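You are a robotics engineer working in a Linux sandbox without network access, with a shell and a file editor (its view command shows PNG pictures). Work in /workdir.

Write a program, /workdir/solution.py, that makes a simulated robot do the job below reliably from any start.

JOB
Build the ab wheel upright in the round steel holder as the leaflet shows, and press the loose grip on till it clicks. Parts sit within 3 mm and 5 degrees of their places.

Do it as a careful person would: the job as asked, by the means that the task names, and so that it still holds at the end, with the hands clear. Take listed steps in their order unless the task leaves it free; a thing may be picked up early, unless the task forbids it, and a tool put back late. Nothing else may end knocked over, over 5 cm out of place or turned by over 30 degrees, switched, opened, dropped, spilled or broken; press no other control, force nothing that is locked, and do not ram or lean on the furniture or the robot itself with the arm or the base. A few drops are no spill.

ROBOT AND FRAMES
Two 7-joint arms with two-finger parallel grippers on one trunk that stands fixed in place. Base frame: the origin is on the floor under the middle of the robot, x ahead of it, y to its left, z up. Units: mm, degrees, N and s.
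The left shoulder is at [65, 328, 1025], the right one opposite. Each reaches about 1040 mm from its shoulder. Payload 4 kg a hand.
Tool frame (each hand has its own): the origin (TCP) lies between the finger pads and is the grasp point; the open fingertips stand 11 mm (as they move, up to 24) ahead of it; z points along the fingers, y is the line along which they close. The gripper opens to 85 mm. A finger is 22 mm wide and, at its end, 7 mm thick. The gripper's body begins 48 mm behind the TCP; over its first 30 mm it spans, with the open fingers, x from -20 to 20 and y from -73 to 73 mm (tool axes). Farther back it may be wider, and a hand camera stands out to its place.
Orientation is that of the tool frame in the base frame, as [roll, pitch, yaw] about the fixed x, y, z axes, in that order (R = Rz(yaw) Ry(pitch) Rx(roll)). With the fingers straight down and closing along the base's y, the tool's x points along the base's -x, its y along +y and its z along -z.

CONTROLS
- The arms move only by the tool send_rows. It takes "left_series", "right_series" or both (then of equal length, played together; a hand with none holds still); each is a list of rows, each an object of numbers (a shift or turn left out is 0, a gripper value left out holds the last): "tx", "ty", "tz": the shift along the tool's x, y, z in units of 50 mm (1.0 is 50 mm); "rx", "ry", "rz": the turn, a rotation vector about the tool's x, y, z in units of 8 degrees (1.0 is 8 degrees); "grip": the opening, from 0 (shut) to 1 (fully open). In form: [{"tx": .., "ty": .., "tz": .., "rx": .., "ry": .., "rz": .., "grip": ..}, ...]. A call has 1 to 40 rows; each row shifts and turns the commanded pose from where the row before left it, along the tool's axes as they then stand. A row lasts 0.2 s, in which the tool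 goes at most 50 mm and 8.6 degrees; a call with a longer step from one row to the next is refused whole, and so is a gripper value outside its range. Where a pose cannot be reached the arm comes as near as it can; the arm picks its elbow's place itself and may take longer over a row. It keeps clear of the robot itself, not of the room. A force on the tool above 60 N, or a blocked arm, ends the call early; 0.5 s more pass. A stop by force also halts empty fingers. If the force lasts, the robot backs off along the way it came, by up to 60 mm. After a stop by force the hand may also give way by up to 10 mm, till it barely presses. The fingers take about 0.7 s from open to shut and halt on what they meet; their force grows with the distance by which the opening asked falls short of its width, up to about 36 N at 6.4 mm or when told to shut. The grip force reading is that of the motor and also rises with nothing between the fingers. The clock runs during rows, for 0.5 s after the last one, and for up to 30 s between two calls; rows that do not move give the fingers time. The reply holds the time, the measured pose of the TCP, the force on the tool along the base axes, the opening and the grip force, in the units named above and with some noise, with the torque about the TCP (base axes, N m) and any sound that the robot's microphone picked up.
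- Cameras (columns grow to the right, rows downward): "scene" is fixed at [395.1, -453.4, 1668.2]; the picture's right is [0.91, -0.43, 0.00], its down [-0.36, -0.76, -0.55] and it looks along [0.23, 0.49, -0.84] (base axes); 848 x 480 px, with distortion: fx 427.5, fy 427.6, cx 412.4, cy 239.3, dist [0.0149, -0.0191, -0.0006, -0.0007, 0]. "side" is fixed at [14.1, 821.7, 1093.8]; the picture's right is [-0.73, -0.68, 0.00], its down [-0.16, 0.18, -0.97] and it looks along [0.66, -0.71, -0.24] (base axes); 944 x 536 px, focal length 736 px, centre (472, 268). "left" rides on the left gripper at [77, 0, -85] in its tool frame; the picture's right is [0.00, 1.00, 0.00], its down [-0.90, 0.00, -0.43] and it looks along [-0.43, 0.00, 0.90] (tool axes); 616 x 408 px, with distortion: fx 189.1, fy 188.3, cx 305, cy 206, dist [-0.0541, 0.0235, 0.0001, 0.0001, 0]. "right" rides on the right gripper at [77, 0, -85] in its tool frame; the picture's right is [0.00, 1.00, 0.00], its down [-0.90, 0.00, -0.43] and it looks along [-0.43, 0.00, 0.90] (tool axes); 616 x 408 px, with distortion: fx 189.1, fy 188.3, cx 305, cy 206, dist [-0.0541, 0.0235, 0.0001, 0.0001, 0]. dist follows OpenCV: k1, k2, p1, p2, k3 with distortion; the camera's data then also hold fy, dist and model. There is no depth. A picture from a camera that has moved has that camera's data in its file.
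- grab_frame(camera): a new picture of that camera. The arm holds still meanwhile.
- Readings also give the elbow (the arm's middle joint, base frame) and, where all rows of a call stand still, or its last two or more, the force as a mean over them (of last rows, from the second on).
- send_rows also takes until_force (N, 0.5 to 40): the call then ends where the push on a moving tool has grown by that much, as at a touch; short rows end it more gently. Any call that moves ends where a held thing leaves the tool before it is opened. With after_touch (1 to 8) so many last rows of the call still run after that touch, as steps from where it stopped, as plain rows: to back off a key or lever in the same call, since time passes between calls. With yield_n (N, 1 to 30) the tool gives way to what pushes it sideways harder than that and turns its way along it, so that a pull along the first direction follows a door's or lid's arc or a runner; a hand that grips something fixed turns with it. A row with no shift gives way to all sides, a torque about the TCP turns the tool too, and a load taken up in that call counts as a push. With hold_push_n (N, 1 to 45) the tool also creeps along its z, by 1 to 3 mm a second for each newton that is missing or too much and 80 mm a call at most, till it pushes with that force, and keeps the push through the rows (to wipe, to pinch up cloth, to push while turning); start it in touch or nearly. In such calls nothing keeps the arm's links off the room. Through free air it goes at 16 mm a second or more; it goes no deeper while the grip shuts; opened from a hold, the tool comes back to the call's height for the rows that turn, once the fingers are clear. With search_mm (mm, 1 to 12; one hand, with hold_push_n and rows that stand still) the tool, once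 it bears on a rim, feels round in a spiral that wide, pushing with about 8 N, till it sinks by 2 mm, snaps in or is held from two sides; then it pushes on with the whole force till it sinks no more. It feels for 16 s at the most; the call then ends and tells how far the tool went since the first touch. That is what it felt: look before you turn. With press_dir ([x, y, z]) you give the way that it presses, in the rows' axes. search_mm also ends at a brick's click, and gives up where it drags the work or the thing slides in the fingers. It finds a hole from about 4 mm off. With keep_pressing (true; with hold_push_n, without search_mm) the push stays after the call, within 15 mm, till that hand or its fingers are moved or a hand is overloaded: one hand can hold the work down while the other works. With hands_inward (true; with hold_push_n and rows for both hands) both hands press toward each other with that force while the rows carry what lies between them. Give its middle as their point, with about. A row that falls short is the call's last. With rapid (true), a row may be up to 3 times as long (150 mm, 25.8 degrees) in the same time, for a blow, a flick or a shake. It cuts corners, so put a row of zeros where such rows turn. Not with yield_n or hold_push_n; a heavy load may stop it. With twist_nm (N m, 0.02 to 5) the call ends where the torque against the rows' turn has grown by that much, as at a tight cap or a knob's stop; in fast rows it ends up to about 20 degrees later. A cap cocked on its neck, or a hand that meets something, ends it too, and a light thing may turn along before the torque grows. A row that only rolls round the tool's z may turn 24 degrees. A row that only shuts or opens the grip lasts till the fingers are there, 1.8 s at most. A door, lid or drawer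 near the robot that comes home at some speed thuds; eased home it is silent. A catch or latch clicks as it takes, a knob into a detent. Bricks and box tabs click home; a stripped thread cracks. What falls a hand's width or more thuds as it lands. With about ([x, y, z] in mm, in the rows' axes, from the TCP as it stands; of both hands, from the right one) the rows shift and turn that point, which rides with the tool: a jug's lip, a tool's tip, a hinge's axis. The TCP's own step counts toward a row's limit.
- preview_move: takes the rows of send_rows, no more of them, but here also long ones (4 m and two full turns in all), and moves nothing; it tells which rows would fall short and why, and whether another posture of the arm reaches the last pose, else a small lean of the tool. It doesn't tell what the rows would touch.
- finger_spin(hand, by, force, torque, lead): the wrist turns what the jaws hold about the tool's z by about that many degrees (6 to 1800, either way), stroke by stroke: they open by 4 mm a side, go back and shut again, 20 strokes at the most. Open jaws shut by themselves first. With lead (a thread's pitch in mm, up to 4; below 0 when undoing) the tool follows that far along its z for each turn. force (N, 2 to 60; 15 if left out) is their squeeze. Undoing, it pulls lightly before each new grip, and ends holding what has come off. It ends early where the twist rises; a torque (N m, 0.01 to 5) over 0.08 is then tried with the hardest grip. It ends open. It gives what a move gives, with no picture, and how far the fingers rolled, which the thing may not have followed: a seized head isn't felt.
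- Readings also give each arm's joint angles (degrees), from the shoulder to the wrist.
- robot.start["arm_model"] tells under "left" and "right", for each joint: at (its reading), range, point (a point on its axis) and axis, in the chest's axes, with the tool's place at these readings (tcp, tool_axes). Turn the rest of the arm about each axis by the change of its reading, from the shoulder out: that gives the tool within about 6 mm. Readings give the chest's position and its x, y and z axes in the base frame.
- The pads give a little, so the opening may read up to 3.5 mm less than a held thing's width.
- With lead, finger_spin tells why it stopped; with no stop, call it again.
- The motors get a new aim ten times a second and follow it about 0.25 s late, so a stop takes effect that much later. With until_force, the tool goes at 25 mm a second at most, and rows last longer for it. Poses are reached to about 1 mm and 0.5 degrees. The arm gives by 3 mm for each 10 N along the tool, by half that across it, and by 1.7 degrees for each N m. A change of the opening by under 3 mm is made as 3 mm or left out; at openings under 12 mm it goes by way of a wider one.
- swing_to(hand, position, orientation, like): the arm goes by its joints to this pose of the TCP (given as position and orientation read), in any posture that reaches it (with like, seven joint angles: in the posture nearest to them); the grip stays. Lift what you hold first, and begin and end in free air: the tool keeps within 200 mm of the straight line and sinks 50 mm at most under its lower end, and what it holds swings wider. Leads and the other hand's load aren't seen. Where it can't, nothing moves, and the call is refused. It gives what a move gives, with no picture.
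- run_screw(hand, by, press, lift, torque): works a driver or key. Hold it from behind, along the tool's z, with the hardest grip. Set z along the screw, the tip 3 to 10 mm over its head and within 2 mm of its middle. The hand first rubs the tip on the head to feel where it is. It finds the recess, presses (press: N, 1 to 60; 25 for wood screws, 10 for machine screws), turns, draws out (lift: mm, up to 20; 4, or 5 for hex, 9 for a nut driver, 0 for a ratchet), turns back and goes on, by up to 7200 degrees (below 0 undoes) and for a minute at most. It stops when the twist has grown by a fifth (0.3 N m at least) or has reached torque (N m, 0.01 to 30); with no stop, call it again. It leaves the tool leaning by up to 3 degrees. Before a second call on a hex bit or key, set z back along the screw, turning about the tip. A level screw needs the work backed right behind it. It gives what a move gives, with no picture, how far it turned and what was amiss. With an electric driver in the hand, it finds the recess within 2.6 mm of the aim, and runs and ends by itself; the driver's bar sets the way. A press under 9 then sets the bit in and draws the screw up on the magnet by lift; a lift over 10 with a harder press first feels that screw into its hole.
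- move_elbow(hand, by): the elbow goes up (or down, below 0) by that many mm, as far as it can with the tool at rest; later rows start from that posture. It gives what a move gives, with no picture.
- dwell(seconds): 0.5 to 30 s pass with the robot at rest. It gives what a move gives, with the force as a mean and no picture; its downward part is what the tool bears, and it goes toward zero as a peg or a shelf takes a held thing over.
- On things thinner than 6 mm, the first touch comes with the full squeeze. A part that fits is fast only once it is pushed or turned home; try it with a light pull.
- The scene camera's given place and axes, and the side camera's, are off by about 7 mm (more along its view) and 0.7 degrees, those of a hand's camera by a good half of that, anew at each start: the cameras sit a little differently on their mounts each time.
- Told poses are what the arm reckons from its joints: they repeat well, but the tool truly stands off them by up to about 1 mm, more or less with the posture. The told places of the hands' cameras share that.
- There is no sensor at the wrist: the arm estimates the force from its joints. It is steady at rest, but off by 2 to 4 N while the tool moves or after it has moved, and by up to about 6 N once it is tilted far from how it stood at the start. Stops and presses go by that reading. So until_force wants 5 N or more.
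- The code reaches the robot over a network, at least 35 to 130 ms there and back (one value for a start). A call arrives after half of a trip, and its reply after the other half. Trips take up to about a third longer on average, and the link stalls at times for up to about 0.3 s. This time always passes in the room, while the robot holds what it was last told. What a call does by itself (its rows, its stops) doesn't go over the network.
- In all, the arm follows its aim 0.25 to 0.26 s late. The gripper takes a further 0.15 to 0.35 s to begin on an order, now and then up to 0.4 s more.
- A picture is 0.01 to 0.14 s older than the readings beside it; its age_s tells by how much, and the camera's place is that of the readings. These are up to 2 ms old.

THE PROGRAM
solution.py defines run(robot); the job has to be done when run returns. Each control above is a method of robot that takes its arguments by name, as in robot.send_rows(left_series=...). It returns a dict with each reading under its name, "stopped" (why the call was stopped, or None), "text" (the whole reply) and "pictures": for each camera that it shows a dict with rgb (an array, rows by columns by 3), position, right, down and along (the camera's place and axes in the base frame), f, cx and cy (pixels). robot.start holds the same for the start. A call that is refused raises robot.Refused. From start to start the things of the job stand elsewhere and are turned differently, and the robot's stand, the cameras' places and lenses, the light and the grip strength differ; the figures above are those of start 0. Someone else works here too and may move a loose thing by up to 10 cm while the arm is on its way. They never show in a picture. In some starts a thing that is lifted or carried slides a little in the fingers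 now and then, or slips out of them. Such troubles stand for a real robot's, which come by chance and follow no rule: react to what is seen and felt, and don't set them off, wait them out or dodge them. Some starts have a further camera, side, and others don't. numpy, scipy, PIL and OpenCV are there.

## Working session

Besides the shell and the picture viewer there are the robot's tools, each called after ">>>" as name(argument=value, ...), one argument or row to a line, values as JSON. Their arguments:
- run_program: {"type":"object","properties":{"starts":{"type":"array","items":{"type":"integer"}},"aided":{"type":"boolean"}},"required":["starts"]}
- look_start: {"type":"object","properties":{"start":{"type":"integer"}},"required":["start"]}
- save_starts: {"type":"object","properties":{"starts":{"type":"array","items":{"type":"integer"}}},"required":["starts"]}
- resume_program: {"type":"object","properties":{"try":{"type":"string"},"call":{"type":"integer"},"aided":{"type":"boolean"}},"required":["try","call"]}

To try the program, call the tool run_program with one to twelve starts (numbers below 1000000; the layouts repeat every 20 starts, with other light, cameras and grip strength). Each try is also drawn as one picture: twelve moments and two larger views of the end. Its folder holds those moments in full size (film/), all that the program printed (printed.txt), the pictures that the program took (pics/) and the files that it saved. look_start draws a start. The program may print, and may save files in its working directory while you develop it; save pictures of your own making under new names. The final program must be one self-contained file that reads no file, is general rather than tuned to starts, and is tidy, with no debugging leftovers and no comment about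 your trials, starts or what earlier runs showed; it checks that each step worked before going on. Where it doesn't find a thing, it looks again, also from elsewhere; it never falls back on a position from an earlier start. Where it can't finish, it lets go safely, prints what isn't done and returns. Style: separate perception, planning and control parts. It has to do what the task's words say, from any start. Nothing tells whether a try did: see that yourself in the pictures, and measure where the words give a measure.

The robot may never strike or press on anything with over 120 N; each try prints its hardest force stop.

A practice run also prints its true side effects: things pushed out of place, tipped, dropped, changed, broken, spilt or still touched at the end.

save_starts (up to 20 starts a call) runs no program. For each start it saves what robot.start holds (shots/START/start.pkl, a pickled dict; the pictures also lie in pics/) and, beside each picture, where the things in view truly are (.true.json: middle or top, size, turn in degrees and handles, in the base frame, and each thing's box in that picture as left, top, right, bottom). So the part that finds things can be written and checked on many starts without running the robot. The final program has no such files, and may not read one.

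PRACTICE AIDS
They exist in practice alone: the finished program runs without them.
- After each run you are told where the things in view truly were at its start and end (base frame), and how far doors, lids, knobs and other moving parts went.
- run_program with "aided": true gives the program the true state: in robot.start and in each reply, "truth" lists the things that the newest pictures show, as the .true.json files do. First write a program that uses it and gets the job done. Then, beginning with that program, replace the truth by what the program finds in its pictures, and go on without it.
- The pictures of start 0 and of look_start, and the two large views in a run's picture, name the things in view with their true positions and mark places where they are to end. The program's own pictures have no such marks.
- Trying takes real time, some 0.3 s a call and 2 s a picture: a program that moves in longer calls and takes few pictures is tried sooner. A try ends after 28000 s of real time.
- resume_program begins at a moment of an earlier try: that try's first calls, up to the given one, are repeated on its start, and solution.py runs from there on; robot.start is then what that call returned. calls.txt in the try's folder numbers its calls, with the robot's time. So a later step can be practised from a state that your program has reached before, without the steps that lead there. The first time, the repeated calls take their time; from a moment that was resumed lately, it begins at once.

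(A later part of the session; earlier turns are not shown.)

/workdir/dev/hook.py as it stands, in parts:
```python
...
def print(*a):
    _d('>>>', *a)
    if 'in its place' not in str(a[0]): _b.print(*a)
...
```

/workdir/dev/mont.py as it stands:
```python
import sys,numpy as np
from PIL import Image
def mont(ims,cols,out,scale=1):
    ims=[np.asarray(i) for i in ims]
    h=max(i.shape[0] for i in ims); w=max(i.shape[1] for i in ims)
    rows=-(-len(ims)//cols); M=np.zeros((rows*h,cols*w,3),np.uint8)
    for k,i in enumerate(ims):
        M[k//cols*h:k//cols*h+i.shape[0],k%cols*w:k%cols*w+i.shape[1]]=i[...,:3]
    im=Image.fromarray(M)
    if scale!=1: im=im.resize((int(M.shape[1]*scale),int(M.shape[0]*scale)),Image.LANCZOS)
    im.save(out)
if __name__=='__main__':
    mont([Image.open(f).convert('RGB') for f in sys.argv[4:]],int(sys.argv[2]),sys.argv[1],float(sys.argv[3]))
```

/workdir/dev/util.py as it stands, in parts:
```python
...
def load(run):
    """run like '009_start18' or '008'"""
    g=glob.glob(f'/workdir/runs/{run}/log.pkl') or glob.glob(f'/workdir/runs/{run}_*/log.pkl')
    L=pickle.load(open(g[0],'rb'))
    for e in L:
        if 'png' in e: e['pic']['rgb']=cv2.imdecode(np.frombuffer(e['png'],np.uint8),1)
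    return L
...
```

```bash
cd /workdir; sed -n 216,262p runs/013_start64/debug.txt | cut -c1-220; echo ======; sed -n 245,290p runs/013_start69/debug.txt | cut -c1-220
```

```text
>>> INJECT carry loose grip row 8/20
      t=468.9 right [467.1, -147.9, 1125.4] F=[-0.7, -3.1, 1.5] w=0.0 stop=None heard=thud
>>> loose grip: it slipped out of the fingers
  [473 #91] free_hand r tcp=[ 460.7 -170.7 1184.6] hd=72 w=19.9 F=[-0.8, -1.7, 0.6]
        fit (10, 10, 1.5) wheel [503.3  24.3 941.8] tilt=0.0 sup=1.00 err=[ 0.3 -0.7 -0.2] tilt=0 shift [-0.2 -0.1 -0.1] 
        fit (10, 10, 1.5) wheel [503.1  24.7 941.6] tilt=0.1 sup=1.00 err=[ 0.1 -0.3 -0.4] tilt=0 shift [-0.2  0.4 -0.2] 
  [478 #93] sight_stack r 2 wheel [503.3  24.3 941.8] tilt=0.0 err=[ 0.3 -0.7 -0.2] tilt=0 dis=[-0.2  0.4 -0. ]
        fit (0.7, 0.7, 1) loose grip [ 502.5   24.1 1018.9] tilt=0.0 sup=0.00 err=[-11.5 283.1 236.9] tilt=93 shift [-0.8 -0.3 -0.4] 
        fit (0.7, 0.7, 1) loose grip [ 503.    24.4 1023.3] tilt=0.0 sup=0.00 err=[-11.  283.4 241.3] tilt=93 shift [-0.3  0.  -0. ] 
        fit (0.7, 0.7, 1) loose grip [ 503.1   24.4 1028.2] tilt=0.0 sup=0.00 err=[-10.9 283.4 246.2] tilt=93 shift [-0.2  0.1  0.9] 
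        fit (0.7, 0.7, 1) loose grip [ 502.7   24.8 1031.6] tilt=0.1 sup=0.00 err=[-11.3 283.8 249.6] tilt=93 shift [-0.6  0.4 -1.7] 
        fit (0.7, 0.7, 1) loose grip [ 503.7   25.  1039.4] tilt=0.1 sup=0.00 err=[-10.3 284.  257.4] tilt=93 shift [0.3 0.7 0. ] 
        fit (0.7, 0.7, 1) loose grip [ 503.3   23.7 1046.4] tilt=0.1 sup=0.00 err=[-10.7 282.7 264.4] tilt=93 shift [-0.  -0.6 -0.9] 
        fit (0.7, 0.7, 1) loose grip [ 503.5   24.2 1056.3] tilt=0.0 sup=0.00 err=[-10.5 283.2 274.3] tilt=93 shift [ 0.1 -0.2  1. ] 
  [478 #93] check_seat r False
        fit (10, 10, 1.5) wheel [502.8  24.7 942. ] tilt=0.1 sup=1.00 err=[-0.2 -0.3 -0. ] tilt=0 shift [-0.5  0.4  0.1] 
  [486 #95] survey r 2 views
        holder [502.8  24.6 790.6] tilt=0.1 sup=1.00 err=[ 0.8 -0.4 -0.4] tilt=0
        axle [502.8  24.7 895.3] tilt=0.0 err=[-0.2 -0.3  0.3] tilt=0
        collar [502.8  24.7 881.8] tilt=0.0 err=[ 0.8  0.7 -0.2] tilt=0
        wheel [502.8  24.7 901.8] tilt=0.0 err=[-0.2 -0.3 -0.2] tilt=0
        spacer [502.8  24.7 921.8] tilt=0.0 err=[-0.2 -0.3 -0.2] tilt=0
        wheel [502.8  24.7 941.8] tilt=0.0 err=[-0.2 -0.3 -0.2] tilt=0
        collar [502.8  24.7 961.8] tilt=0.0 err=[ 0.8  0.7 -0.2] tilt=0
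        loose grip [ 513.2 -260.5  788.5] tilt=90.1 sup=0.90 err=[-0.8 -1.5  6.5] tilt=93
        fit (10, 10, 1.5) wheel [503.6  24.5 941.9] tilt=0.1 sup=1.00 err=[ 0.6 -0.5 -0.1] tilt=0 shift [ 0.8 -0.2  0. ] 
        fit (10, 10, 1.5) wheel [503.1  25.1 941.7] tilt=0.1 sup=1.00 err=[ 0.1  0.1 -0.3] tilt=0 shift [-0.5  0.6 -0.2] 
  [493 #97] sight_stack r 2 wheel [503.6  24.5 941.8] tilt=0.0 err=[ 0.6 -0.5 -0.2] tilt=0 dis=[-0.5  0.6 -0. ]
  [499 #98] resight r moved=3.5 loose grip [ 515.8 -261.4  786.4] tilt=90.0 sup=0.90 err=[ 1.8 -2.4  4.4] tilt=93
  [501 #99] resight r moved=0.7 loose grip [ 515.4 -261.4  785.8] tilt=90.1 sup=0.90 err=[ 1.4 -2.4  3.8] tilt=93
        fit (4, 4, 1) loose grip [ 515.4 -261.3  783.8] tilt=90.3 sup=0.81 err=[ 1.4 -2.3  1.8] tilt=93 shift [-0.1  0.1 -2. ] 
>>> loose grip: the fingers did not close on it
  [514 #100] free_hand r tcp=[ 526.1 -268.4  867. ] hd=-32 w=31.9 F=[-0.2, -1.7, -0.5]
        fit (10, 10, 1.5) wheel [503.   24.7 941.9] tilt=0.0 sup=1.00 err=[-0.  -0.3 -0.1] tilt=0 shift [-0.6  0.2  0.1] 
        fit (10, 10, 1.5) wheel [502.9  24.7 941.9] tilt=0.1 sup=1.00 err=[-0.1 -0.3 -0.1] tilt=0 shift [-0.  0.  0.] 
  [521 #102] sight_stack r 2 wheel [503.   24.7 941.8] tilt=0.0 err=[-0.  -0.3 -0.2] tilt=0 dis=[-0.  0.  0.]
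        fit (0.7, 0.7, 1) loose grip [ 502.5   24.6 1019. ] tilt=0.0 sup=0.00 err=[-10.5 285.6 237. ] tilt=93 shift [-0.4 -0.1 -0.3] 
        fit (0.7, 0.7, 1) loose grip [ 502.9   24.6 1023.1] tilt=0.0 sup=0.00 err=[-10.1 285.6 241.1] tilt=93 shift [-0.1 -0.1 -0.2] 
        fit (0.7, 0.7, 1) loose grip [ 503.2   24.7 1028.6] tilt=0.0 sup=0.00 err=[ -9.8 285.7 246.6] tilt=93 shift [0.2 0.  1.2] 
        fit (0.7, 0.7, 1) loose grip [ 502.8   25.1 1032. ] tilt=0.1 sup=0.00 err=[-10.2 286.1 250. ] tilt=93 shift [-0.2  0.4 -1.3] 
        fit (0.7, 0.7, 1) loose grip [ 503.3   25.  1039.5] tilt=0.1 sup=0.00 err=[ -9.7 286.  257.5] tilt=93 shift [0.3 0.3 0.1] 
        fit (0.7, 0.7, 1) loose grip [ 503.1   24.4 1046.8] tilt=0.0 sup=0.00 err=[ -9.9 285.4 264.8] tilt=93 shift [ 0.1 -0.3 -0.6] 
        fit (0.7, 0.7, 1) loose grip [ 503.4   24.4 1055.9] tilt=0.0 sup=0.00 err=[ -9.6 285.4 273.9] tilt=93 shift [ 0.4 -0.3  0.6] 
  [521 #102] check_seat r False
        fit (10, 10, 1.5) wheel [502.6  24.6 941.9] tilt=0.1 sup=1.00 err=[-0.4 -0.4 -0.1] tilt=0 shift [-0.3 -0.1  0.1] 
  [528 #104] survey r 2 views
        holder [502.7  24.5 790.6] tilt=0.1 sup=1.00 err=[ 0.7 -0.5 -0.4] tilt=0
======
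>>> INJECT carry loose grip row 9/21
      t=497.3 right [543.9, -117.5, 1122.9] F=[1.0, 1.5, 0.1] w=0.0 stop=None heard=thud
>>> loose grip: it slipped out of the fingers
  [502 #99] free_hand r tcp=[ 534.7 -139.  1181.8] hd=67 w=19.9 F=[2.0, 0.7, 0.2]
        fit (10, 10, 1.5) wheel [598.6  58.1 941.3] tilt=0.0 sup=1.00 err=[-0.4  0.1 -0.7] tilt=0 shift [-0.3  0.2 -0.2] 
        fit (10, 10, 1.5) wheel [599.5  58.6 941.5] tilt=0.1 sup=1.00 err=[ 0.5  0.6 -0.5] tilt=0 shift [0.9 0.5 0.1] 
  [506 #101] sight_stack r 2 wheel [598.6  58.1 941.5] tilt=0.0 err=[-0.4  0.1 -0.5] tilt=0 dis=[0.9 0.5 0. ]
        fit (0.7, 0.7, 1) loose grip [ 598.1   58.2 1018.9] tilt=0.0 sup=0.00 err=[ 81.1 262.2 204.9] tilt=0 shift [-0.5  0.  -0.1] 
        fit (0.7, 0.7, 1) loose grip [ 598.6   58.1 1022.8] tilt=0.0 sup=0.00 err=[ 81.6 262.1 208.8] tilt=0 shift [ 0.  -0.1 -0.1] 
        fit (0.7, 0.7, 1) loose grip [ 599.1   58.  1027.8] tilt=0.1 sup=0.00 err=[ 82.1 262.  213.8] tilt=0 shift [ 0.5 -0.1  0.8] 
        fit (0.7, 0.7, 1) loose grip [ 598.4   58.4 1033.1] tilt=0.0 sup=0.00 err=[ 81.4 262.4 219.1] tilt=0 shift [-0.2  0.3  0.1] 
        fit (0.7, 0.7, 1) loose grip [ 599.    58.8 1039.6] tilt=0.1 sup=0.00 err=[ 82.  262.8 225.6] tilt=0 shift [0.3 0.7 0.6] 
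        fit (0.7, 0.7, 1) loose grip [ 598.5   58.1 1045.9] tilt=0.0 sup=0.00 err=[ 81.5 262.1 231.9] tilt=0 shift [-0.1 -0.  -1.1] 
        fit (0.7, 0.7, 1) loose grip [ 599.1   58.1 1055.8] tilt=0.1 sup=0.00 err=[ 82.1 262.1 241.8] tilt=0 shift [ 0.5 -0.   0.8] 
  [506 #101] check_seat r False
        fit (10, 10, 1.5) wheel [599.4  57.6 942.1] tilt=0.0 sup=1.00 err=[ 0.4 -0.4  0.1] tilt=0 shift [ 0.8 -0.5  0.6] 
  [513 #103] survey r 2 views
        holder [599.4  57.6 790.3] tilt=0.1 sup=1.00 err=[ 0.4 -0.4 -0.7] tilt=0
        axle [599.4  57.6 895. ] tilt=0.0 err=[ 0.4 -1.4 -0. ] tilt=0
        collar [599.4  57.6 881.5] tilt=0.0 err=[ 0.4 -0.4 -0.5] tilt=0
        wheel [599.4  57.6 901.5] tilt=0.0 err=[ 0.4 -0.4 -0.5] tilt=0
        spacer [599.4  57.6 921.5] tilt=0.0 err=[ 0.4 -1.4 -0.5] tilt=0
        wheel [599.4  57.6 941.5] tilt=0.0 err=[ 0.4 -0.4 -0.5] tilt=0
        collar [599.4  57.6 961.5] tilt=0.0 err=[ 0.4 -1.4 -0.5] tilt=0
        loose grip [ 516.3 -204.6  813.8] tilt=0.1 sup=1.00 err=[-0.7 -0.6 -0.2] tilt=0
        fit (10, 10, 1.5) wheel [599.1  58.  941.2] tilt=0.0 sup=1.00 err=[ 0.1  0.  -0.8] tilt=0 shift [-0.3  0.4 -0.2] 
        fit (10, 10, 1.5) wheel [599.7  58.2 941.5] tilt=0.1 sup=1.00 err=[ 0.7  0.2 -0.5] tilt=0 shift [ 0.6  0.1 -0. ] 
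  [520 #105] sight_stack r 2 wheel [599.1  58.  941.5] tilt=0.0 err=[ 0.1  0.  -0.5] tilt=0 dis=[ 0.6  0.1 -0. ]
  [524 #106] resight r moved=0.8 loose grip [ 516.9 -204.8  814.2] tilt=0.4 sup=1.00 err=[-0.1 -0.8  0.2] tilt=0
        fit (4, 4, 1) loose grip [ 516.9 -205.1  813.7] tilt=0.3 sup=0.92 err=[-0.1 -1.1 -0.3] tilt=0 shift [-0.  -0.3 -0.4] 
>>> loose grip: the fingers did not close on it
  [537 #107] free_hand r tcp=[ 506.  -235.7  888.1] hd=70 w=33.3 F=[1.2, 0.7, -0.2]
        fit (10, 10, 1.5) wheel [598.9  57.9 941.5] tilt=0.1 sup=1.00 err=[-0.1 -0.1 -0.5] tilt=0 shift [-0.2 -0.1 -0. ] 
        fit (10, 10, 1.5) wheel [599.5  58.  941.6] tilt=0.1 sup=1.00 err=[ 0.5  0.  -0.4] tilt=0 shift [0.7 0.1 0.1] 
  [542 #109] sight_stack r 2 wheel [598.9  57.9 941.5] tilt=0.0 err=[-0.1 -0.1 -0.5] tilt=0 dis=[0.7 0.1 0. ]
        fit (0.7, 0.7, 1) loose grip [ 598.4   57.9 1018.9] tilt=0.1 sup=0.00 err=[ 80.4 261.9 204.9] tilt=0 shift [-0.5  0.  -0.1] 
        fit (0.7, 0.7, 1) loose grip [ 598.5   57.9 1023.1] tilt=0.0 sup=0.00 err=[ 80.5 261.9 209.1] tilt=0 shift [-0.3  0.   0.1] 
        fit (0.7, 0.7, 1) loose grip [ 599.    58.6 1028.2] tilt=0.1 sup=0.00 err=[ 81.  262.6 214.2] tilt=0 shift [0.1 0.7 1.2] 
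        fit (0.7, 0.7, 1) loose grip [ 598.8   58.4 1032.1] tilt=0.1 sup=0.00 err=[ 80.8 262.4 218.1] tilt=0 shift [-0.1  0.5 -0.8] 
        fit (0.7, 0.7, 1) loose grip [ 599.2   58.6 1039.4] tilt=0.1 sup=0.00 err=[ 81.2 262.6 225.4] tilt=0 shift [0.3 0.7 0.4] 
        fit (0.7, 0.7, 1) loose grip [ 598.6   57.8 1046.1] tilt=0.0 sup=0.00 err=[ 80.6 261.8 232.1] tilt=0 shift [-0.3 -0.1 -0.9] 
        fit (0.7, 0.7, 1) loose grip [ 599.3   57.9 1055.7] tilt=0.0 sup=0.00 err=[ 81.3 261.9 241.7] tilt=0 shift [0.4 0.  0.7] 
  [542 #109] check_seat r False
        fit (10, 10, 1.5) wheel [599.3  57.9 942.2] tilt=0.0 sup=1.00 err=[ 0.3 -0.1  0.2] tilt=0 shift [ 0.4 -0.   0.7] 
  [549 #111] survey r 2 views
        holder [599.3  57.9 790.3] tilt=0.1 sup=1.00 err=[ 0.3 -0.1 -0.7] tilt=0
```

```bash
cd /workdir; sed -n 150,225p runs/013_start67/debug.txt | cut -c1-220; echo ======; sed -n 103,160p runs/013_start68/debug.txt | cut -c1-220
```

```text
  [319 #65] resight r moved=1.1 wheel [ 424.6 -274.4  776.6] tilt=0.0 sup=1.00 err=[ 0.6  0.6 -0.4] tilt=0
        fit (4, 4, 1) wheel [ 424.6 -274.9  776.6] tilt=0.0 sup=1.00 err=[ 0.6  0.1 -0.4] tilt=0 shift [ 0.  -0.4 -0. ] 
  [330 #66] take r tcp=[ 420.8 -319.1  798.3] hd=86 w=10.1 F=[1.1, 0.2, 0.8] foot=[ 424.6 -274.4  763.6]
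  [331 #66] lift r tcp=[ 421.4 -319.   822.7] hd=85 w=10.1 F=[0.2, 0.2, -0.2] foot=[ 425.3 -274.4  787.9]
>>> INJECT carry wheel row 9/18
      t=335.2 right [433.2, -121.5, 1091.0] F=[0.3, -0.7, 1.3] w=0.0 stop=None heard=thud
>>> wheel: it slipped out of the fingers
  [340 #66] free_hand r tcp=[ 426.3 -135.  1156.4] hd=63 w=20.0 F=[-0.4, -0.7, 0.6]
        fit (10, 10, 1.5) wheel [461.2 -24.8 941.7] tilt=0.0 sup=0.07 err=[-2.8 -6.8 39.7] tilt=0 shift [-2.3 -6.7 -0.1] 
  [344 #68] check_seat r False
        fit (10, 10, 1.5) wheel [463.8 -18.7 902. ] tilt=0.1 sup=1.00 err=[-0.2 -0.7  0. ] tilt=0 shift [ 0.3 -0.5  0.2] 
  [351 #70] survey r 2 views
        holder [463.8 -18.6 790.6] tilt=0.1 sup=1.00 err=[ 0.8  1.4 -0.4] tilt=0
        axle [463.8 -18.7 895.3] tilt=0.0 err=[0.8 0.3 0.3] tilt=0
        collar [463.8 -18.7 881.8] tilt=0.0 err=[-0.2  0.3 -0.2] tilt=0
        wheel [463.8 -18.7 901.8] tilt=0.0 err=[-0.2 -0.7 -0.2] tilt=0
        spacer [463.8 -18.7 921.8] tilt=0.0 err=[-0.2  0.3 -0.2] tilt=0
        wheel [ 428.2 -174.1  785.3] tilt=9.3 sup=1.00 err=[-0.8  0.9 -0.7] tilt=10
        loose grip [ 370.9 -407.8  814.2] tilt=0.1 sup=1.00 err=[-1.1  0.2  0.2] tilt=0
        collar [ 450.7 -413.7  770.7] tilt=0.0 sup=1.00 err=[-0.3  0.3 -0.3] tilt=0
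        fit (10, 10, 1.5) wheel [463.5 -18.  902.1] tilt=0.1 sup=1.00 err=[-0.5  0.   0.1] tilt=0 shift [-0.2  0.7  0.3] 
        fit (10, 10, 1.5) wheel [464.  -17.7 901.8] tilt=0.1 sup=1.00 err=[-0.   0.3 -0.2] tilt=0 shift [ 0.4  0.2 -0. ] 
  [359 #72] sight_stack r 2 wheel [463.5 -18.  901.8] tilt=0.0 err=[-0.5  0.  -0.2] tilt=0 dis=[ 0.4  0.2 -0. ]
  [364 #73] resight r moved=1.3 wheel [ 429.4 -174.4  785.4] tilt=9.3 sup=1.00 err=[ 0.4  0.6 -0.6] tilt=10
        fit (4, 4, 1) wheel [ 429.9 -174.4  785.8] tilt=9.7 sup=1.00 err=[ 0.9  0.6 -0.2] tilt=10 shift [0.4 0.  0.4] 
  [372 #74] take r tcp=[ 452.9 -208.7  812.2] hd=121 w=10.1 F=[1.2, -0.4, 1.8] foot=[ 429.3 -176.5  772.6]
      t=373.9 right [453.4, -208.4, 837.9] F=[2.1, 0.6, 0.4] w=0.0 stop=stopped in row 4 (right hand): the held thing left the tool; the commanded pose is now the measured one heard=None
>>> wheel: it slipped out of the fingers
  [378 #74] free_hand r tcp=[ 461.2 -216.8  905.8] hd=121 w=20.0 F=[0.2, -0.3, 0.3]
        fit (10, 10, 1.5) wheel [462.5 -25.4 941.7] tilt=0.0 sup=0.08 err=[-1.5 -7.4 39.7] tilt=0 shift [-1.  -7.4 -0.1] 
  [384 #76] check_seat r False
        fit (10, 10, 1.5) wheel [463.7 -18.6 901.9] tilt=0.1 sup=1.00 err=[-0.3 -0.6 -0.1] tilt=0 shift [ 0.1 -0.6  0.1] 
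  [391 #78] survey r 2 views
        holder [463.6 -18.5 790.6] tilt=0.1 sup=1.00 err=[ 0.6  1.5 -0.4] tilt=0
        axle [463.7 -18.6 895.3] tilt=0.0 err=[0.7 0.4 0.3] tilt=0
        collar [463.7 -18.6 881.8] tilt=0.0 err=[-0.3  0.4 -0.2] tilt=0
        wheel [463.7 -18.6 901.8] tilt=0.0 err=[-0.3 -0.6 -0.2] tilt=0
        spacer [463.7 -18.6 921.8] tilt=0.0 err=[-0.3  0.4 -0.2] tilt=0
        wheel [ 428.8 -175.6  786.2] tilt=9.4 sup=1.00 err=[-1.2  0.4 -0.8] tilt=10
        loose grip [ 371.1 -407.8  814.2] tilt=0.1 sup=0.99 err=[-0.9  0.2  0.2] tilt=0
        collar [ 450.7 -413.7  770.7] tilt=0.0 sup=1.00 err=[-0.3  0.3 -0.3] tilt=0
        fit (10, 10, 1.5) wheel [463.6 -18.3 902.2] tilt=0.1 sup=1.00 err=[-0.4 -0.3  0.2] tilt=0 shift [-0.   0.3  0.4] 
        fit (10, 10, 1.5) wheel [464.1 -17.4 901.5] tilt=0.1 sup=1.00 err=[ 0.1  0.6 -0.5] tilt=0 shift [ 0.5  0.9 -0.3] 
  [399 #80] sight_stack r 2 wheel [463.6 -18.3 901.8] tilt=0.0 err=[-0.4 -0.3 -0.2] tilt=0 dis=[ 0.5  0.9 -0. ]
  [403 #81] resight r moved=1.2 wheel [ 429.8 -176.1  785.9] tilt=9.6 sup=1.00 err=[-0.2 -0.1 -1.1] tilt=10
        fit (4, 4, 1) wheel [ 430.3 -176.1  786.1] tilt=9.9 sup=1.00 err=[ 0.3 -0.1 -0.9] tilt=10 shift [0.4 0.  0.2] 
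  [410 #82] take r tcp=[ 453.4 -210.5  812.3] hd=121 w=10.1 F=[0.5, 0.8, 1.3] foot=[ 429.6 -178.3  773. ]
  [411 #82] lift r tcp=[ 453.5 -211.   837.9] hd=121 w=10.1 F=[0.7, -0.2, -2.4] foot=[ 429.8 -178.9  798.5]
>>> wheel: the arm finds no way there
      t=438.9 right [454.8, -209.6, 815.9] F=[2.0, -0.9, -0.6] w=10.1 stop=stopped in row 21 (right hand): the force on the tool changed by as much as was asked; the commanded pose now  heard=None
  [443 #82] free_hand r tcp=[ 462.7 -217.9  883.8] hd=121 w=22.3 F=[-0.2, 0.3, -0.3]
        fit (10, 10, 1.5) wheel [463.3 -25.8 941.7] tilt=0.0 sup=0.07 err=[-0.7 -7.8 39.7] tilt=0 shift [-0.4 -7.5 -0.1] 
  [449 #84] check_seat r False
        fit (10, 10, 1.5) wheel [463.6 -18.8 901.9] tilt=0.1 sup=1.00 err=[-0.4 -0.8 -0.1] tilt=0 shift [ 0.  -0.4  0.1] 
  [456 #86] survey r 2 views
        holder [463.6 -18.7 790.6] tilt=0.1 sup=1.00 err=[ 0.6  1.3 -0.4] tilt=0
        axle [463.6 -18.8 895.3] tilt=0.0 err=[0.6 0.2 0.3] tilt=0
        collar [463.6 -18.8 881.8] tilt=0.0 err=[-0.4  0.2 -0.2] tilt=0
        wheel [463.6 -18.8 901.8] tilt=0.0 err=[-0.4 -0.8 -0.2] tilt=0
        spacer [463.6 -18.8 921.8] tilt=0.0 err=[-0.4  0.2 -0.2] tilt=0
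        wheel [ 431.1 -174.1  785.7] tilt=9.2 sup=1.00 err=[-0.9  0.9 -0.3] tilt=10
        loose grip [ 371.3 -407.5  814.2] tilt=0.1 sup=1.00 err=[-0.7  0.5  0.2] tilt=0
        collar [ 451.  -413.4  770.7] tilt=0.0 sup=1.00 err=[ 0.   0.6 -0.3] tilt=0
        fit (10, 10, 1.5) wheel [463.5 -18.2 901.9] tilt=0.0 sup=1.00 err=[-0.5 -0.2 -0.1] tilt=0 shift [-0.1  0.6  0.1] 
        fit (10, 10, 1.5) wheel [464.3 -17.9 901.6] tilt=0.1 sup=1.00 err=[ 0.3  0.1 -0.4] tilt=0 shift [ 0.8  0.3 -0.2] 
  [464 #88] sight_stack r 2 wheel [463.5 -18.2 901.8] tilt=0.0 err=[-0.5 -0.2 -0.2] tilt=0 dis=[ 0.8  0.3 -0. ]
  [469 #89] resight r moved=1.1 wheel [ 432.  -174.7  785.6] tilt=9.3 sup=1.00 err=[ 0.   0.3 -0.4] tilt=10
        fit (4, 4, 1) wheel [ 432.4 -174.7  785.9] tilt=9.7 sup=0.99 err=[ 0.4  0.3 -0.1] tilt=10 shift [ 0.4 -0.   0.3] 
  [478 #90] take r tcp=[ 455.9 -209.9  812.5] hd=121 w=10.1 F=[1.2, 0.1, 0.2] foot=[ 431.9 -176.8  772.8]
  [480 #90] lift r tcp=[ 455.9 -209.4  838.4] hd=121 w=10.1 F=[0.9, -0.3, -1.8] foot=[ 431.9 -176.3  798.6]
      t=482.1 right [455.4, -209.3, 966.5] F=[-0.1, 1.1, 0.3] w=0.0 stop=stopped in row 4 (right hand): the held thing left the tool; the commanded pose is now the measured one heard=None
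>>> wheel: it slipped out of the fingers
  [487 #90] free_hand r tcp=[ 462.5 -217.9 1034.3] hd=121 w=20.0 F=[-0.1, 0.1, -0.1]
        fit (10, 10, 1.5) wheel [461.4 -24.8 941.7] tilt=0.0 sup=0.07 err=[-2.6 -6.8 39.7] tilt=0 shift [-2.1 -6.6 -0.1] 
  [492 #92] check_seat r False
        fit (10, 10, 1.5) wheel [463.7 -18.7 901.9] tilt=0.1 sup=1.00 err=[-0.3 -0.7 -0.1] tilt=0 shift [ 0.2 -0.5  0.1] 
======
>>> spacer: in its place
        fit (10, 10, 1.5) wheel [652.3 -64.4 901.8] tilt=0.0 sup=1.00 err=[ 0.3 -1.4 -0.2] tilt=0 shift [ 1.  -1.2 -0.1] 
        fit (10, 10, 1.5) wheel [651.7 -63.2 901.9] tilt=0.1 sup=1.00 err=[-0.3 -0.2 -0.1] tilt=0 shift [-0.6  1.3  0.1] 
  [230 #50] sight_stack r 2 wheel [652.3 -64.4 901.9] tilt=0.0 err=[ 0.3 -1.4 -0.1] tilt=0 dis=[-0.6  1.3  0. ]
  [234 #51] resight r moved=1.4 wheel [ 571.9 -276.   776.9] tilt=0.0 sup=1.00 err=[ 0.9 -1.  -0.1] tilt=0
        fit (4, 4, 1) wheel [ 572.2 -276.4  776.9] tilt=0.1 sup=0.99 err=[ 1.2 -1.4 -0.1] tilt=0 shift [ 0.3 -0.4 -0. ] 
  [243 #52] take r tcp=[ 572.6 -320.9  799.1] hd=91 w=10.1 F=[0.2, 0.5, -0.6] foot=[ 571.9 -276.   763.9]
  [244 #52] lift r tcp=[ 572.9 -320.8  824.3] hd=91 w=10.1 F=[-0.5, 0.1, -1.9] foot=[ 572.2 -276.1  788.9]
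      t=246.8 right [572.9, -321.0, 1054.4] F=[0.2, 0.5, -0.3] w=0.0 stop=stopped in row 7 (right hand): the held thing left the tool; the commanded pose is now the measured one heard=None
>>> wheel: it slipped out of the fingers
  [252 #52] free_hand r tcp=[ 573.1 -336.7 1120.1] hd=91 w=20.0 F=[0.3, 0.4, -0.4]
        fit (10, 10, 1.5) wheel [649.5 -71.  941.7] tilt=0.0 sup=0.08 err=[-2.5 -8.  39.7] tilt=0 shift [-2.8 -6.5 -0.1] 
  [256 #54] check_seat r False
        fit (10, 10, 1.5) wheel [652.3 -63.9 901.8] tilt=0.1 sup=1.00 err=[ 0.3 -0.9 -0.2] tilt=0 shift [-0.   0.6 -0.1] 
        fit (10, 10, 1.5) wheel [652.  -64.2 902. ] tilt=0.1 sup=1.00 err=[-0.  -1.2 -0. ] tilt=0 shift [-0.3 -0.4  0.1] 
        fit (10, 10, 1.5) wheel [652.  -64.2 901.9] tilt=0.0 sup=0.00 err=[-0.  -1.2 -0.1] tilt=0 shift [0. 0. 0.] NOT IN VIEW
        fit (10, 10, 1.5) wheel [651.4 -63.5 902.3] tilt=0.1 sup=1.00 err=[-0.6 -0.5  0.3] tilt=0 shift [-0.5  0.8  0.4] 
        fit (10, 10, 1.5) wheel [652.  -63.1 901.9] tilt=0.1 sup=1.00 err=[ 0.  -0.1 -0.1] tilt=0 shift [0.6 0.4 0. ] 
  [290 #62] survey r 8 views
        holder [652.  -63.1 790.7] tilt=0.0 sup=1.00 err=[ 0.  -0.1 -0.3] tilt=0
        axle [652.  -63.1 895.4] tilt=0.0 err=[ 0.  -0.1  0.4] tilt=0
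        collar [652.  -63.1 881.9] tilt=0.0 err=[-1.  -0.1 -0.1] tilt=0
        wheel [652.  -63.1 901.9] tilt=0.0 err=[ 0.  -0.1 -0.1] tilt=0
        spacer [652.  -63.1 921.9] tilt=0.0 err=[ 0.  -0.1 -0.1] tilt=0
        wheel [ 603.7 -346.6  779.3] tilt=0.2 sup=1.00 err=[  0.7  -3.6 -10.7] tilt=1
        loose grip [ 530.1 -414.   814.3] tilt=0.1 sup=0.99 err=[ 0.1 -1.   0.3] tilt=0
        fit (10, 10, 1.5) wheel [652.1 -64.8 901.6] tilt=0.0 sup=1.00 err=[ 0.1 -1.8 -0.4] tilt=0 shift [ 0.1 -1.7 -0.3] 
        fit (10, 10, 1.5) wheel [651.8 -63.3 901.8] tilt=0.1 sup=1.00 err=[-0.2 -0.3 -0.2] tilt=0 shift [-0.3  1.5 -0. ] 
  [302 #64] sight_stack r 2 wheel [652.1 -64.8 901.9] tilt=0.0 err=[ 0.1 -1.8 -0.1] tilt=0 dis=[-0.3  1.5 -0. ]
  [307 #65] resight r moved=8.1 wheel [ 603.6 -343.1  786.5] tilt=0.0 sup=1.00 err=[ 0.6 -0.1 -3.5] tilt=1
  [312 #66] resight r moved=3.6 wheel [ 601.5 -344.   789.4] tilt=0.1 sup=1.00 err=[-1.5 -1.  -0.6] tilt=1
  [314 #67] resight r moved=0.6 wheel [ 601.5 -343.8  789.9] tilt=0.3 sup=1.00 err=[-1.5 -0.8 -0.1] tilt=1
        fit (4, 4, 1) wheel [ 601.4 -343.9  790.1] tilt=0.6 sup=1.00 err=[-1.6 -0.9  0.1] tilt=1 shift [-0.2 -0.1  0.2] 
  [321 #68] take r tcp=[ 569.1 -311.9  810.4] hd=-45 w=10.1 F=[1.9, 0.2, -1.0] foot=[ 601.6 -343.8  776.9]
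  [323 #68] lift r tcp=[ 569.4 -312.3  835.2] hd=-45 w=10.1 F=[1.5, 0.1, -3.4] foot=[ 601.8 -344.2  801.6]
        fit (10, 10, 1.5) wheel [652.2 -64.7 901.9] tilt=0.1 sup=1.00 err=[ 0.2 -1.7 -0.1] tilt=0 shift [0.1 0.1 0.1] 
        held wheel [ 652.2  -66.3 1069.5] tilt=0.7 sup=1.00 err=[ 1.2 -2.3 -0.5] tilt=1 shift [ 1.2 -1.3  0.1] turn=0.5
  [328 #70] sight_load r foot-axis=[ 0.3 -1.5 39.6]
        fit (10, 10, 1.5) wheel [652.2 -64.6 901.9] tilt=0.1 sup=1.00 err=[ 0.2 -1.6 -0.1] tilt=0 shift [0.1 0.1 0.1] 
        held wheel [ 650.8  -64.  1035.3] tilt=0.2 sup=1.00 err=[ 0.8 -2.   0.3] tilt=0 shift [-0.  -0.1 -0.1] turn=0.2
  [330 #72] sight_load r foot-axis=[-1.3  0.8  5.4]
  [332 #72] bring_over_axis r tcp=[ 625.  -101.  1056.4] hd=56 w=10.1 F=[0.8, 1.5, -2.6] foot=[ 651.7  -64.8 1022.7]
  [335 #72] thread r tcp=[ 626.2 -100.7 1036.4] hd=56 w=10.1 F=[0.8, 1.3, -1.8] foot=[ 652.9  -64.5 1002.7]
>>> INJECT rod wheel row 1/19
>>> wheel: it slipped out of the fingers
  [342 #72] free_hand r tcp=[ 617.3 -113.7 1080. ] hd=56 w=20.0 F=[0.0, 0.3, -1.1]
        fit (10, 10, 1.5) wheel [653.2 -64.5 941.7] tilt=0.0 sup=0.86 err=[ 0.2 -1.5 -0.3] tilt=0 shift [ 1.1  0.3 -0.1] 
        fit (10, 10, 1.5) wheel [652.5 -63.2 941.6] tilt=0.1 sup=0.88 err=[-0.5 -0.2 -0.4] tilt=0 shift [-0.7  1.2 -0.3] 
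  [346 #74] sight_stack r 2 wheel [653.2 -64.5 941.9] tilt=0.0 err=[ 0.2 -1.5 -0.1] tilt=0 dis=[-0.7  1.2 -0. ]
        fit (0.7, 0.7, 1) wheel [653.2 -64.4 941.7] tilt=0.1 sup=0.86 err=[ 0.2 -1.4 -0.3] tilt=0 shift [ 0.   0.  -0.2] 
  [346 #74] check_seat r True
>>> wheel: in its place
>>> collar: it is not to be seen
  [346 #74] free_hand r tcp=[ 597.2 -159.4 1067.5] hd=60 w=85.0 F=[0.7, 2.0, -0.2]
        fit (10, 10, 1.5) wheel [653.  -63.5 942. ] tilt=0.1 sup=0.89 err=[-0.  -0.5 -0. ] tilt=0 shift [-0.2  0.9  0.1] 
  [353 #76] survey r 2 views
        holder [653.  -63.5 790.7] tilt=0.0 sup=1.00 err=[ 1.  -0.5 -0.3] tilt=0
        axle [653.  -63.5 895.4] tilt=0.0 err=[ 1.  -0.5  0.4] tilt=0
```

```bash
cd /workdir; grep -h -B0 -E "take [lr]" runs/013_start69/debug.txt | cut -c1-200; grep -h -E "take [lr]" runs/012_start*/debug.txt | awk '{print $0}' | grep -oE "w=[0-9.]+" | sort | uniq -c; tail -75 runs/013_start69/calls.txt | cut -c1-260 | head -50
```

```text
  [87 #16] take l tcp=[651.9 331.9 799.5] hd=-90 w=18.8 F=[-1.7, -0.9, -0.4] foot=[651.6 456.8 788.3]
--
  [123 #24] take l tcp=[560.5 440.1 790.3] hd=-60 w=35.3 F=[0.4, -0.2, 1.0] foot=[565.5 431.1 763.7]
--
  [166 #32] take l tcp=[561.8 441.  789.4] hd=-70 w=35.6 F=[0.4, -0.6, 1.7] foot=[565.7 431.2 763.4]
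--
  [208 #40] take l tcp=[527.3 339.4 797.5] hd=-90 w=10.1 F=[0.6, -1.5, -0.3] foot=[527.7 294.7 763.4]
--
  [251 #49] take l tcp=[522.1 369.1 803.6] hd=-88 w=10.1 F=[1.0, -0.9, 0.1] foot=[523.1 323.9 769.4]
--
  [289 #57] take l tcp=[482.3 437.7 788.3] hd=-70 w=47.9 F=[0.7, 0.1, 0.9] foot=[485.4 429.4 763. ]
--
  [335 #65] take l tcp=[545.3 235.4 788.4] hd=-70 w=47.9 F=[1.5, -0.9, -0.3] foot=[549.  226.9 763.1]
--
  [376 #75] take r tcp=[ 527.8 -215.7  797. ] hd=90 w=10.1 F=[0.2, -0.2, 0.3] foot=[ 527.6 -170.3  763.1]
--
  [415 #83] take r tcp=[ 564.1 -318.5  789.8] hd=80 w=35.6 F=[0.9, -0.2, 0.2] foot=[ 565.1 -308.1  764.1]
--
  [456 #91] take r tcp=[ 562.6 -316.3  791. ] hd=80 w=34.4 F=[1.5, -0.7, 2.1] foot=[ 564.1 -306.5  764.1]
--
  [492 #99] take r tcp=[ 481.6 -317.2  829.4] hd=70 w=30.8 F=[1.4, 0.5, 1.1] foot=[ 485.  -308.2  763.7]
      8 w=10.0
      6 w=10.1
      2 w=18.6
      3 w=18.7
      2 w=18.8
      5 w=18.9
      2 w=30.4
      7 w=30.8
      2 w=30.9
      1 w=31.2
      1 w=34.5
      1 w=34.7
      2 w=35.1
      1 w=35.2
      4 w=35.3
      4 w=35.6
      2 w=35.7
      2 w=35.9
      5 w=36.0
      2 w=36.1
      2 w=45.5
      2 w=46.4
      1 w=46.7
      1 w=46.8
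      1 w=47.1
      1 w=47.2
      1 w=47.3
      1 w=47.5
      2 w=47.6
     10 w=9.9
502 604.2 s send_rows
503 604.9 s send_rows
504 605.7 s send_rows
505 606.4 s send_rows
506 606.5 s grab_frame
507 608.4 s send_rows
508 609.5 s send_rows
509 612.6 s send_rows
510 612.8 s preview_move
511 613.7 s send_rows
512 615.3 s send_rows
513 615.6 s preview_move
514 618.4 s send_rows
515 618.4 s grab_frame
516 618.5 s grab_frame
517 619.3 s preview_move
518 622.6 s send_rows
519 622.7 s preview_move
520 625.3 s send_rows
521 625.3 s grab_frame
522 625.4 s grab_frame
523 626.4 s preview_move
524 629.6 s send_rows
525 630.0 s preview_move
526 632.5 s send_rows
527 632.5 s grab_frame
528 632.6 s grab_frame
529 634.1 s send_rows
530 634.8 s preview_move
531 639.1 s send_rows
532 639.2 s grab_frame
533 639.7 s preview_move
534 640.6 s send_rows
535 644.6 s send_rows
536 645.3 s send_rows
537 645.4 s grab_frame
538 647.1 s send_rows
539 648.2 s send_rows
540 651.3 s send_rows
541 651.5 s preview_move
542 652.4 s send_rows
543 654.0 s send_rows
544 654.3 s preview_move
545 659.0 s send_rows
546 659.1 s grab_frame
547 659.2 s grab_frame
548 660.0 s preview_move
549 663.3 s send_rows
550 663.5 s preview_move
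551 666.1 s send_rows
```

```bash
cd /workdir; grep -E "take|lift|bring_over|thread|lower|press" runs/012_start32/debug.txt | tail -7 | cut -c1-200; cat runs/013_start69/printed.txt; grep -E "free_hand" runs/013_start69/debug.txt runs/013_start64/debug.txt| cut -c1-200; ls runs/013_start69/pics | head; cat > dev/a4.py <<'E'
from util import *
L=load('013_start69')
ims=[]
for i in (98,106):
    e=L[i]; print(i,e['tag'],e['cam'],e['r']['right_width'],[ (t['name'],t['centre'],t['tilt'],t.get('size')) for t in e['truth'] if 'grip' in t['name']])
    ims.append(cv2.resize(e['pic']['rgb'],None,fx=1.4,fy=1.4))
cv2.imwrite('/workdir/v/a4.png',np.hstack(ims)[...,::-1])
E
cd dev; python3 a4.py
```

```text
  [293 #50] thread r tcp=[ 605.8 -100.  1030.3] hd=65 w=34.7 F=[1.3, -0.6, -0.2] foot=[ 611.4  -90.8 1002.3]
  [297 #50] lower r tcp=[ 605.8 -100.7  985.1] hd=65 w=34.7 F=[2.2, 1.0, 1.5] foot=[611.4 -91.5 957.1]
  [318 #54] take r tcp=[ 521.  -459.7  831.5] hd=60 w=30.9 F=[2.0, 1.0, -0.9] foot=[ 525.4 -452.1  765.8]
  [327 #56] bring_over_axis r tcp=[ 606.2  -98.7 1088.8] hd=65 w=30.9 F=[2.8, 1.1, -0.6] foot=[ 611.4  -91.5 1022.6]
  [329 #56] thread r tcp=[ 606.5  -98.4 1068.8] hd=65 w=30.9 F=[1.6, 0.2, -0.6] foot=[ 611.7  -91.2 1002.6]
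  [332 #56] lower r tcp=[ 606.3  -98.4 1037.6] hd=65 w=30.9 F=[1.6, -0.9, 4.8] foot=[611.6 -91.  971.5]
  [335 #56] press_home r tcp=[ 605.7  -98.1 1036.6] hd=65 w=30.9 F=[0.8, 0.4, 15.4] foot=[611.2 -90.4 970.5]
collar: it slipped out of the fingers
wheel: it slipped out of the fingers
spacer: it slipped out of the fingers
wheel: it slipped out of the fingers
collar: it slipped out of the fingers
loose grip: it slipped out of the fingers
loose grip: the fingers did not close on it
loose grip: the fingers did not close on it
loose grip: the fingers did not close on it
loose grip: the fingers did not close on it
loose grip: the fingers did not close on it
Not finished: the loose grip could not be put on. Still to be put on: loose grip.
runs/013_start69/debug.txt:  [131 #24] free_hand l tcp=[548.9 460.5 874.6] hd=-60 w=19.9 F=[0.5, -1.2, 0.8]
runs/013_start69/debug.txt:  [218 #40] free_hand l tcp=[ 542.2  264.5 1157.3] hd=-81 w=19.9 F=[0.8, -1.1, -1.6]
runs/013_start69/debug.txt:  [300 #57] free_hand l tcp=[ 566.1  149.1 1142.1] hd=-65 w=19.9 F=[0.3, -1.9, -0.1]
runs/013_start69/debug.txt:  [396 #79] free_hand r tcp=[ 562.5    8.9 1080. ] hd=55 w=19.9 F=[0.7, 0.3, -1.8]
runs/013_start69/debug.txt:  [424 #83] free_hand r tcp=[ 559.2 -340.4 1075. ] hd=80 w=19.9 F=[0.5, 0.9, 0.8]
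runs/013_start69/debug.txt:  [502 #99] free_hand r tcp=[ 534.7 -139.  1181.8] hd=67 w=19.9 F=[2.0, 0.7, 0.2]
runs/013_start69/debug.txt:  [537 #107] free_hand r tcp=[ 506.  -235.7  888.1] hd=70 w=33.3 F=[1.2, 0.7, -0.2]
runs/013_start69/debug.txt:  [574 #115] free_hand r tcp=[ 524.5 -236.8  888.6] hd=100 w=33.3 F=[2.5, -1.0, -1.1]
runs/013_start69/debug.txt:  [613 #123] free_hand r tcp=[ 540.6 -228.9  887.9] hd=130 w=33.9 F=[1.1, -0.1, -1.8]
runs/013_start69/debug.txt:  [651 #131] free_hand r tcp=[ 492.7 -182.3  888. ] hd=-40 w=33.3 F=[2.1, 2.0, -0.7]
runs/013_start69/debug.txt:  [693 #139] free_hand r tcp=[ 505.9 -173.   888.9] hd=-70 w=33.3 F=[1.0, -0.6, 0.1]
runs/013_start64/debug.txt:  [180 #32] free_hand l tcp=[ 477.4  355.  1155.5] hd=-90 w=19.9 F=[-1.5, -0.5, -1.0]
runs/013_start64/debug.txt:  [278 #53] free_hand l tcp=[ 490.    54.5 1063.4] hd=-65 w=30.8 F=[-0.2, -0.2, -0.6]
runs/013_start64/debug.txt:  [310 #59] free_hand r tcp=[ 480.3 -227.7 1090.8] hd=87 w=19.9 F=[0.4, -0.9, -0.4]
runs/013_start64/debug.txt:  [394 #75] free_hand r tcp=[ 508.5 -341.5  874.9] hd=80 w=19.9 F=[-0.9, -1.6, -0.1]
runs/013_start64/debug.txt:  [473 #91] free_hand r tcp=[ 460.7 -170.7 1184.6] hd=72 w=19.9 F=[-0.8, -1.7, 0.6]
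runs/013_start64/debug.txt:  [514 #100] free_hand r tcp=[ 526.1 -268.4  867. ] hd=-32 w=31.9 F=[-0.2, -1.7, -0.5]
runs/013_start64/debug.txt:  [556 #109] free_hand r tcp=[ 526.5 -270.   866.7] hd=-32 w=31.9 F=[0.5, -2.4, 0.0]
runs/013_start64/debug.txt:  [600 #118] free_hand r tcp=[ 525.9 -270.2  867. ] hd=-32 w=31.9 F=[1.1, -1.3, -0.4]
runs/013_start64/debug.txt:  [644 #127] free_hand r tcp=[ 525.7 -270.1  868. ] hd=-32 w=31.9 F=[1.1, -1.7, -0.1]
runs/013_start64/debug.txt:  [688 #135] free_hand r tcp=[ 527.7 -272.   860.9] hd=-32 w=31.6 F=[-0.1, -2.2, -0.1]
000_left.json
000_left.png
000_right.json
000_right.png
000_scene.json
000_scene.png
000_side.json
000_side.png
009_left.json
009_left.png
98 take:7 right 52.4 [('loose foam grip', [485.0, -307.0, 814.0], 0, [42.0, 40.0, 101.0])]
106 take:7 right 52.4 [('loose foam grip', [517.0, -204.0, 814.0], 0, [42.0, 40.0, 101.0])]
```

View /workdir/v/a4.png

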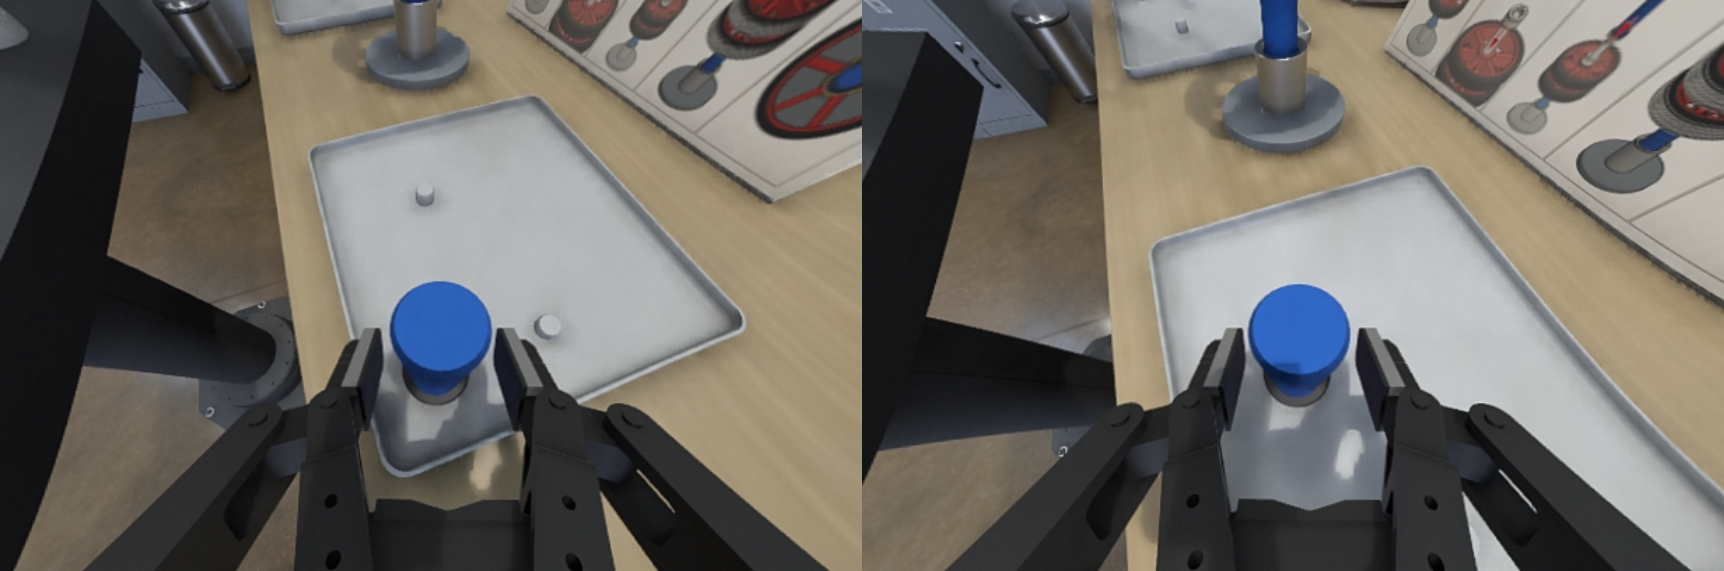

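```bash
cd /workdir; awk '$2>520 && $2<540' runs/013_start69/calls.txt; echo; awk '$2>482 && $2<503' runs/013_start69/calls.txt; cp solution.py dev/sol_013.py
cat > solution.py <<'E'
import numpy as np, cv2
def run(robot):
    def show(tag, r): print(tag, r['t'], r['right_position'], r['right_width'], r['right_grasp_force'], r['right_contact_force'], r['stopped'], r.get('heard'))
    def pic(n):
        p = robot.grab_frame(camera='right')['pictures']['right']['rgb']; cv2.imwrite(f'x{n}.png', p[..., ::-1])
    print(robot.start['text'][:600])
    pic(0)
    for g in (36, 32, 29, 26, 22, 18, 0):
        r = robot.send_rows(right_series=[{'grip': g / 85}]); show(f'g{g}', r)
    print(r['text'][:900])
    pic(1)
    r = robot.send_rows(right_series=[{}]*5); show('wait', r)
    r = robot.send_rows(right_series=[{'tx':0.3,'tz':-0.3}]*3); show('lift', r)
    pic(2)
E
```

```text
430 521.1 s send_rows
431 521.5 s preview_move
432 523.7 s send_rows
433 523.8 s grab_frame
434 524.1 s preview_move
435 525.0 s send_rows
436 529.0 s send_rows
437 529.7 s send_rows
438 530.5 s send_rows
439 531.2 s send_rows
440 531.3 s grab_frame
441 532.7 s send_rows
442 533.8 s send_rows
443 536.9 s send_rows
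444 537.0 s preview_move
445 538.0 s send_rows
446 539.5 s send_rows
447 539.9 s preview_move

396 482.6 s send_rows
397 482.6 s grab_frame
398 482.9 s preview_move
399 483.9 s send_rows
400 487.8 s send_rows
401 488.6 s send_rows
402 489.3 s send_rows
403 490.1 s send_rows
404 490.1 s grab_frame
405 491.5 s send_rows
406 492.9 s send_rows
407 493.4 s preview_move
408 497.3 s send_rows
409 498.5 s send_rows
410 501.6 s send_rows
411 501.7 s preview_move
412 502.6 s send_rows
```

>>> resume_program(
  try="013_start69",
  call=440,
  aided=true,
)

```text
start 69: the program ran to its end; ended at 543 s after 12 calls; force stops 0; side effects: ab grip is still touched; picture: runs/014_start69/film.png
truly, at the start (base frame, mm): steel axle holder middle [599.0, 58.0, 791.0], turned 98.0 degrees; ab wheel axle middle [652.0, 334.0, 789.0], turned 0.0 degrees; collar middle [565.0, 431.0, 771.0], turned -90.0 degrees; spoked wheel middle [527.0, 295.0, 777.0], turned -90.0 degrees; spacer middle [485.0, 429.0, 771.0], turned -90.0 degrees; spoked wheel middle [527.0, -170.0, 777.0], turned -90.0 degrees; collar middle [565.0, -307.0, 771.0], turned -90.0 degrees; loose foam grip middle [485.0, -307.0, 814.0], turned -90.0 degrees; left ab wheel parts tray middle [565.0, 335.0, 774.0], turned -90.0 degrees; right ab wheel parts tray middle [565.0, -215.0, 772.0], turned -90.0 degrees
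truly, at the end (base frame, mm): steel axle holder middle [599.0, 58.0, 791.0], turned 98.0 degrees; ab wheel axle middle [599.0, 59.0, 895.0], turned -63.0 degrees; collar middle [599.0, 58.0, 882.0], turned -92.0 degrees; spoked wheel middle [599.0, 58.0, 902.0], turned -65.0 degrees; spacer middle [599.0, 59.0, 922.0], turned -87.0 degrees; spoked wheel middle [599.0, 58.0, 942.0], turned -125.0 degrees; collar middle [599.0, 59.0, 962.0], turned -115.0 degrees; loose foam grip middle [516.0, -209.0, 878.0], turned -88.0 degrees; right ab wheel parts tray middle [565.0, -215.0, 772.0], turned -90.0 degrees; left ab wheel parts tray middle [565.0, 334.0, 774.0], turned -90.0 degrees; ab wheel leaflet middle [882.0, -59.0, 893.0], turned -85.0 degrees; table box left latch middle [787.0, -527.0, 879.0], turned to 148.0 degrees (shut 0.0, open 150.0)
truly, parts that move: table box left latch turns from 0 (shut) to 150 (open) degrees: 148 at the start, 148 to 148 on the way, 148 at the end
taken
g36 532.5 [514.6, -213.7, 829.7] 36.4 0.1 [1.3, -1.1, 1.3] None None
g32 533.5 [514.5, -213.7, 829.7] 32.5 0.0 [0.8, -1.0, 1.5] None None
g29 534.7 [513.9, -213.2, 829.3] 28.8 3.0 [1.4, -1.6, 1.1] None None
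g26 535.7 [513.9, -213.2, 829.3] 27.7 5.0 [1.0, -1.5, 1.4] None None
g22 537.1 [513.8, -213.3, 829.4] 24.9 11.3 [1.2, -1.6, 1.2] None None
g18 538.8 [513.8, -213.4, 829.5] 23.5 15.6 [1.2, -1.3, 1.3] None None
g0 539.9 [513.8, -213.4, 829.5] 22.1 24.4 [1.0, -1.3, 1.5] None None
t: 539.9
left_position: [533.7, 237.7, 1043.3]
left_orientation: [-179.8, -64.7, -70.2]
left_contact_force: [1.6, -1.1, 0.8]
left_mean force: [1.64, -1.06, 0.66]
left_torque: [-0.12, -0.04, 0.07]
left_width: 85.1
left_grasp_force: 0.0
left_joint angles: [-64.5, 45.6, -65.4, 106.5, -34.7, 43.9, 106.5]
left_elbow: [179.0, 602.0, 1322.8]
right_position: [513.8, -213.4, 829.5]
right_orientation: [-179.6, -50.3, 69.8]
right_contact_force: [1.0, -1.3, 1.5]
right_mean force: [1.23, -1.44, 1.35]
right_torque: [0.15, 0.1, 0.01]
right_width: 22.1
right_grasp_force: 24.4
right_joint angles: [-49.4, 58.7, -50.8, 116.9, -31.1, 17.2, 117.5]
right_elbow: [286.1, -606.2, 1247.9]
right joints allow a turn about the tool's z of: [330.0, -150.0]
chest position: [-0.1, 0.0, 1024.8]
chest axes: [[1.0, 0.0, 0.0], [0.0, 1.0, 0.0], [0.0, 0.0, 1.0]]
wait 541.5 [513.8, -213.4, 829.5] 22.1 23.2 [1.3, -1.6, 1.5] None None
lift 542.7 [512.6, -219.1, 892.7] 22.1 23.8 [0.8, 0.8, -0.6] None None
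```

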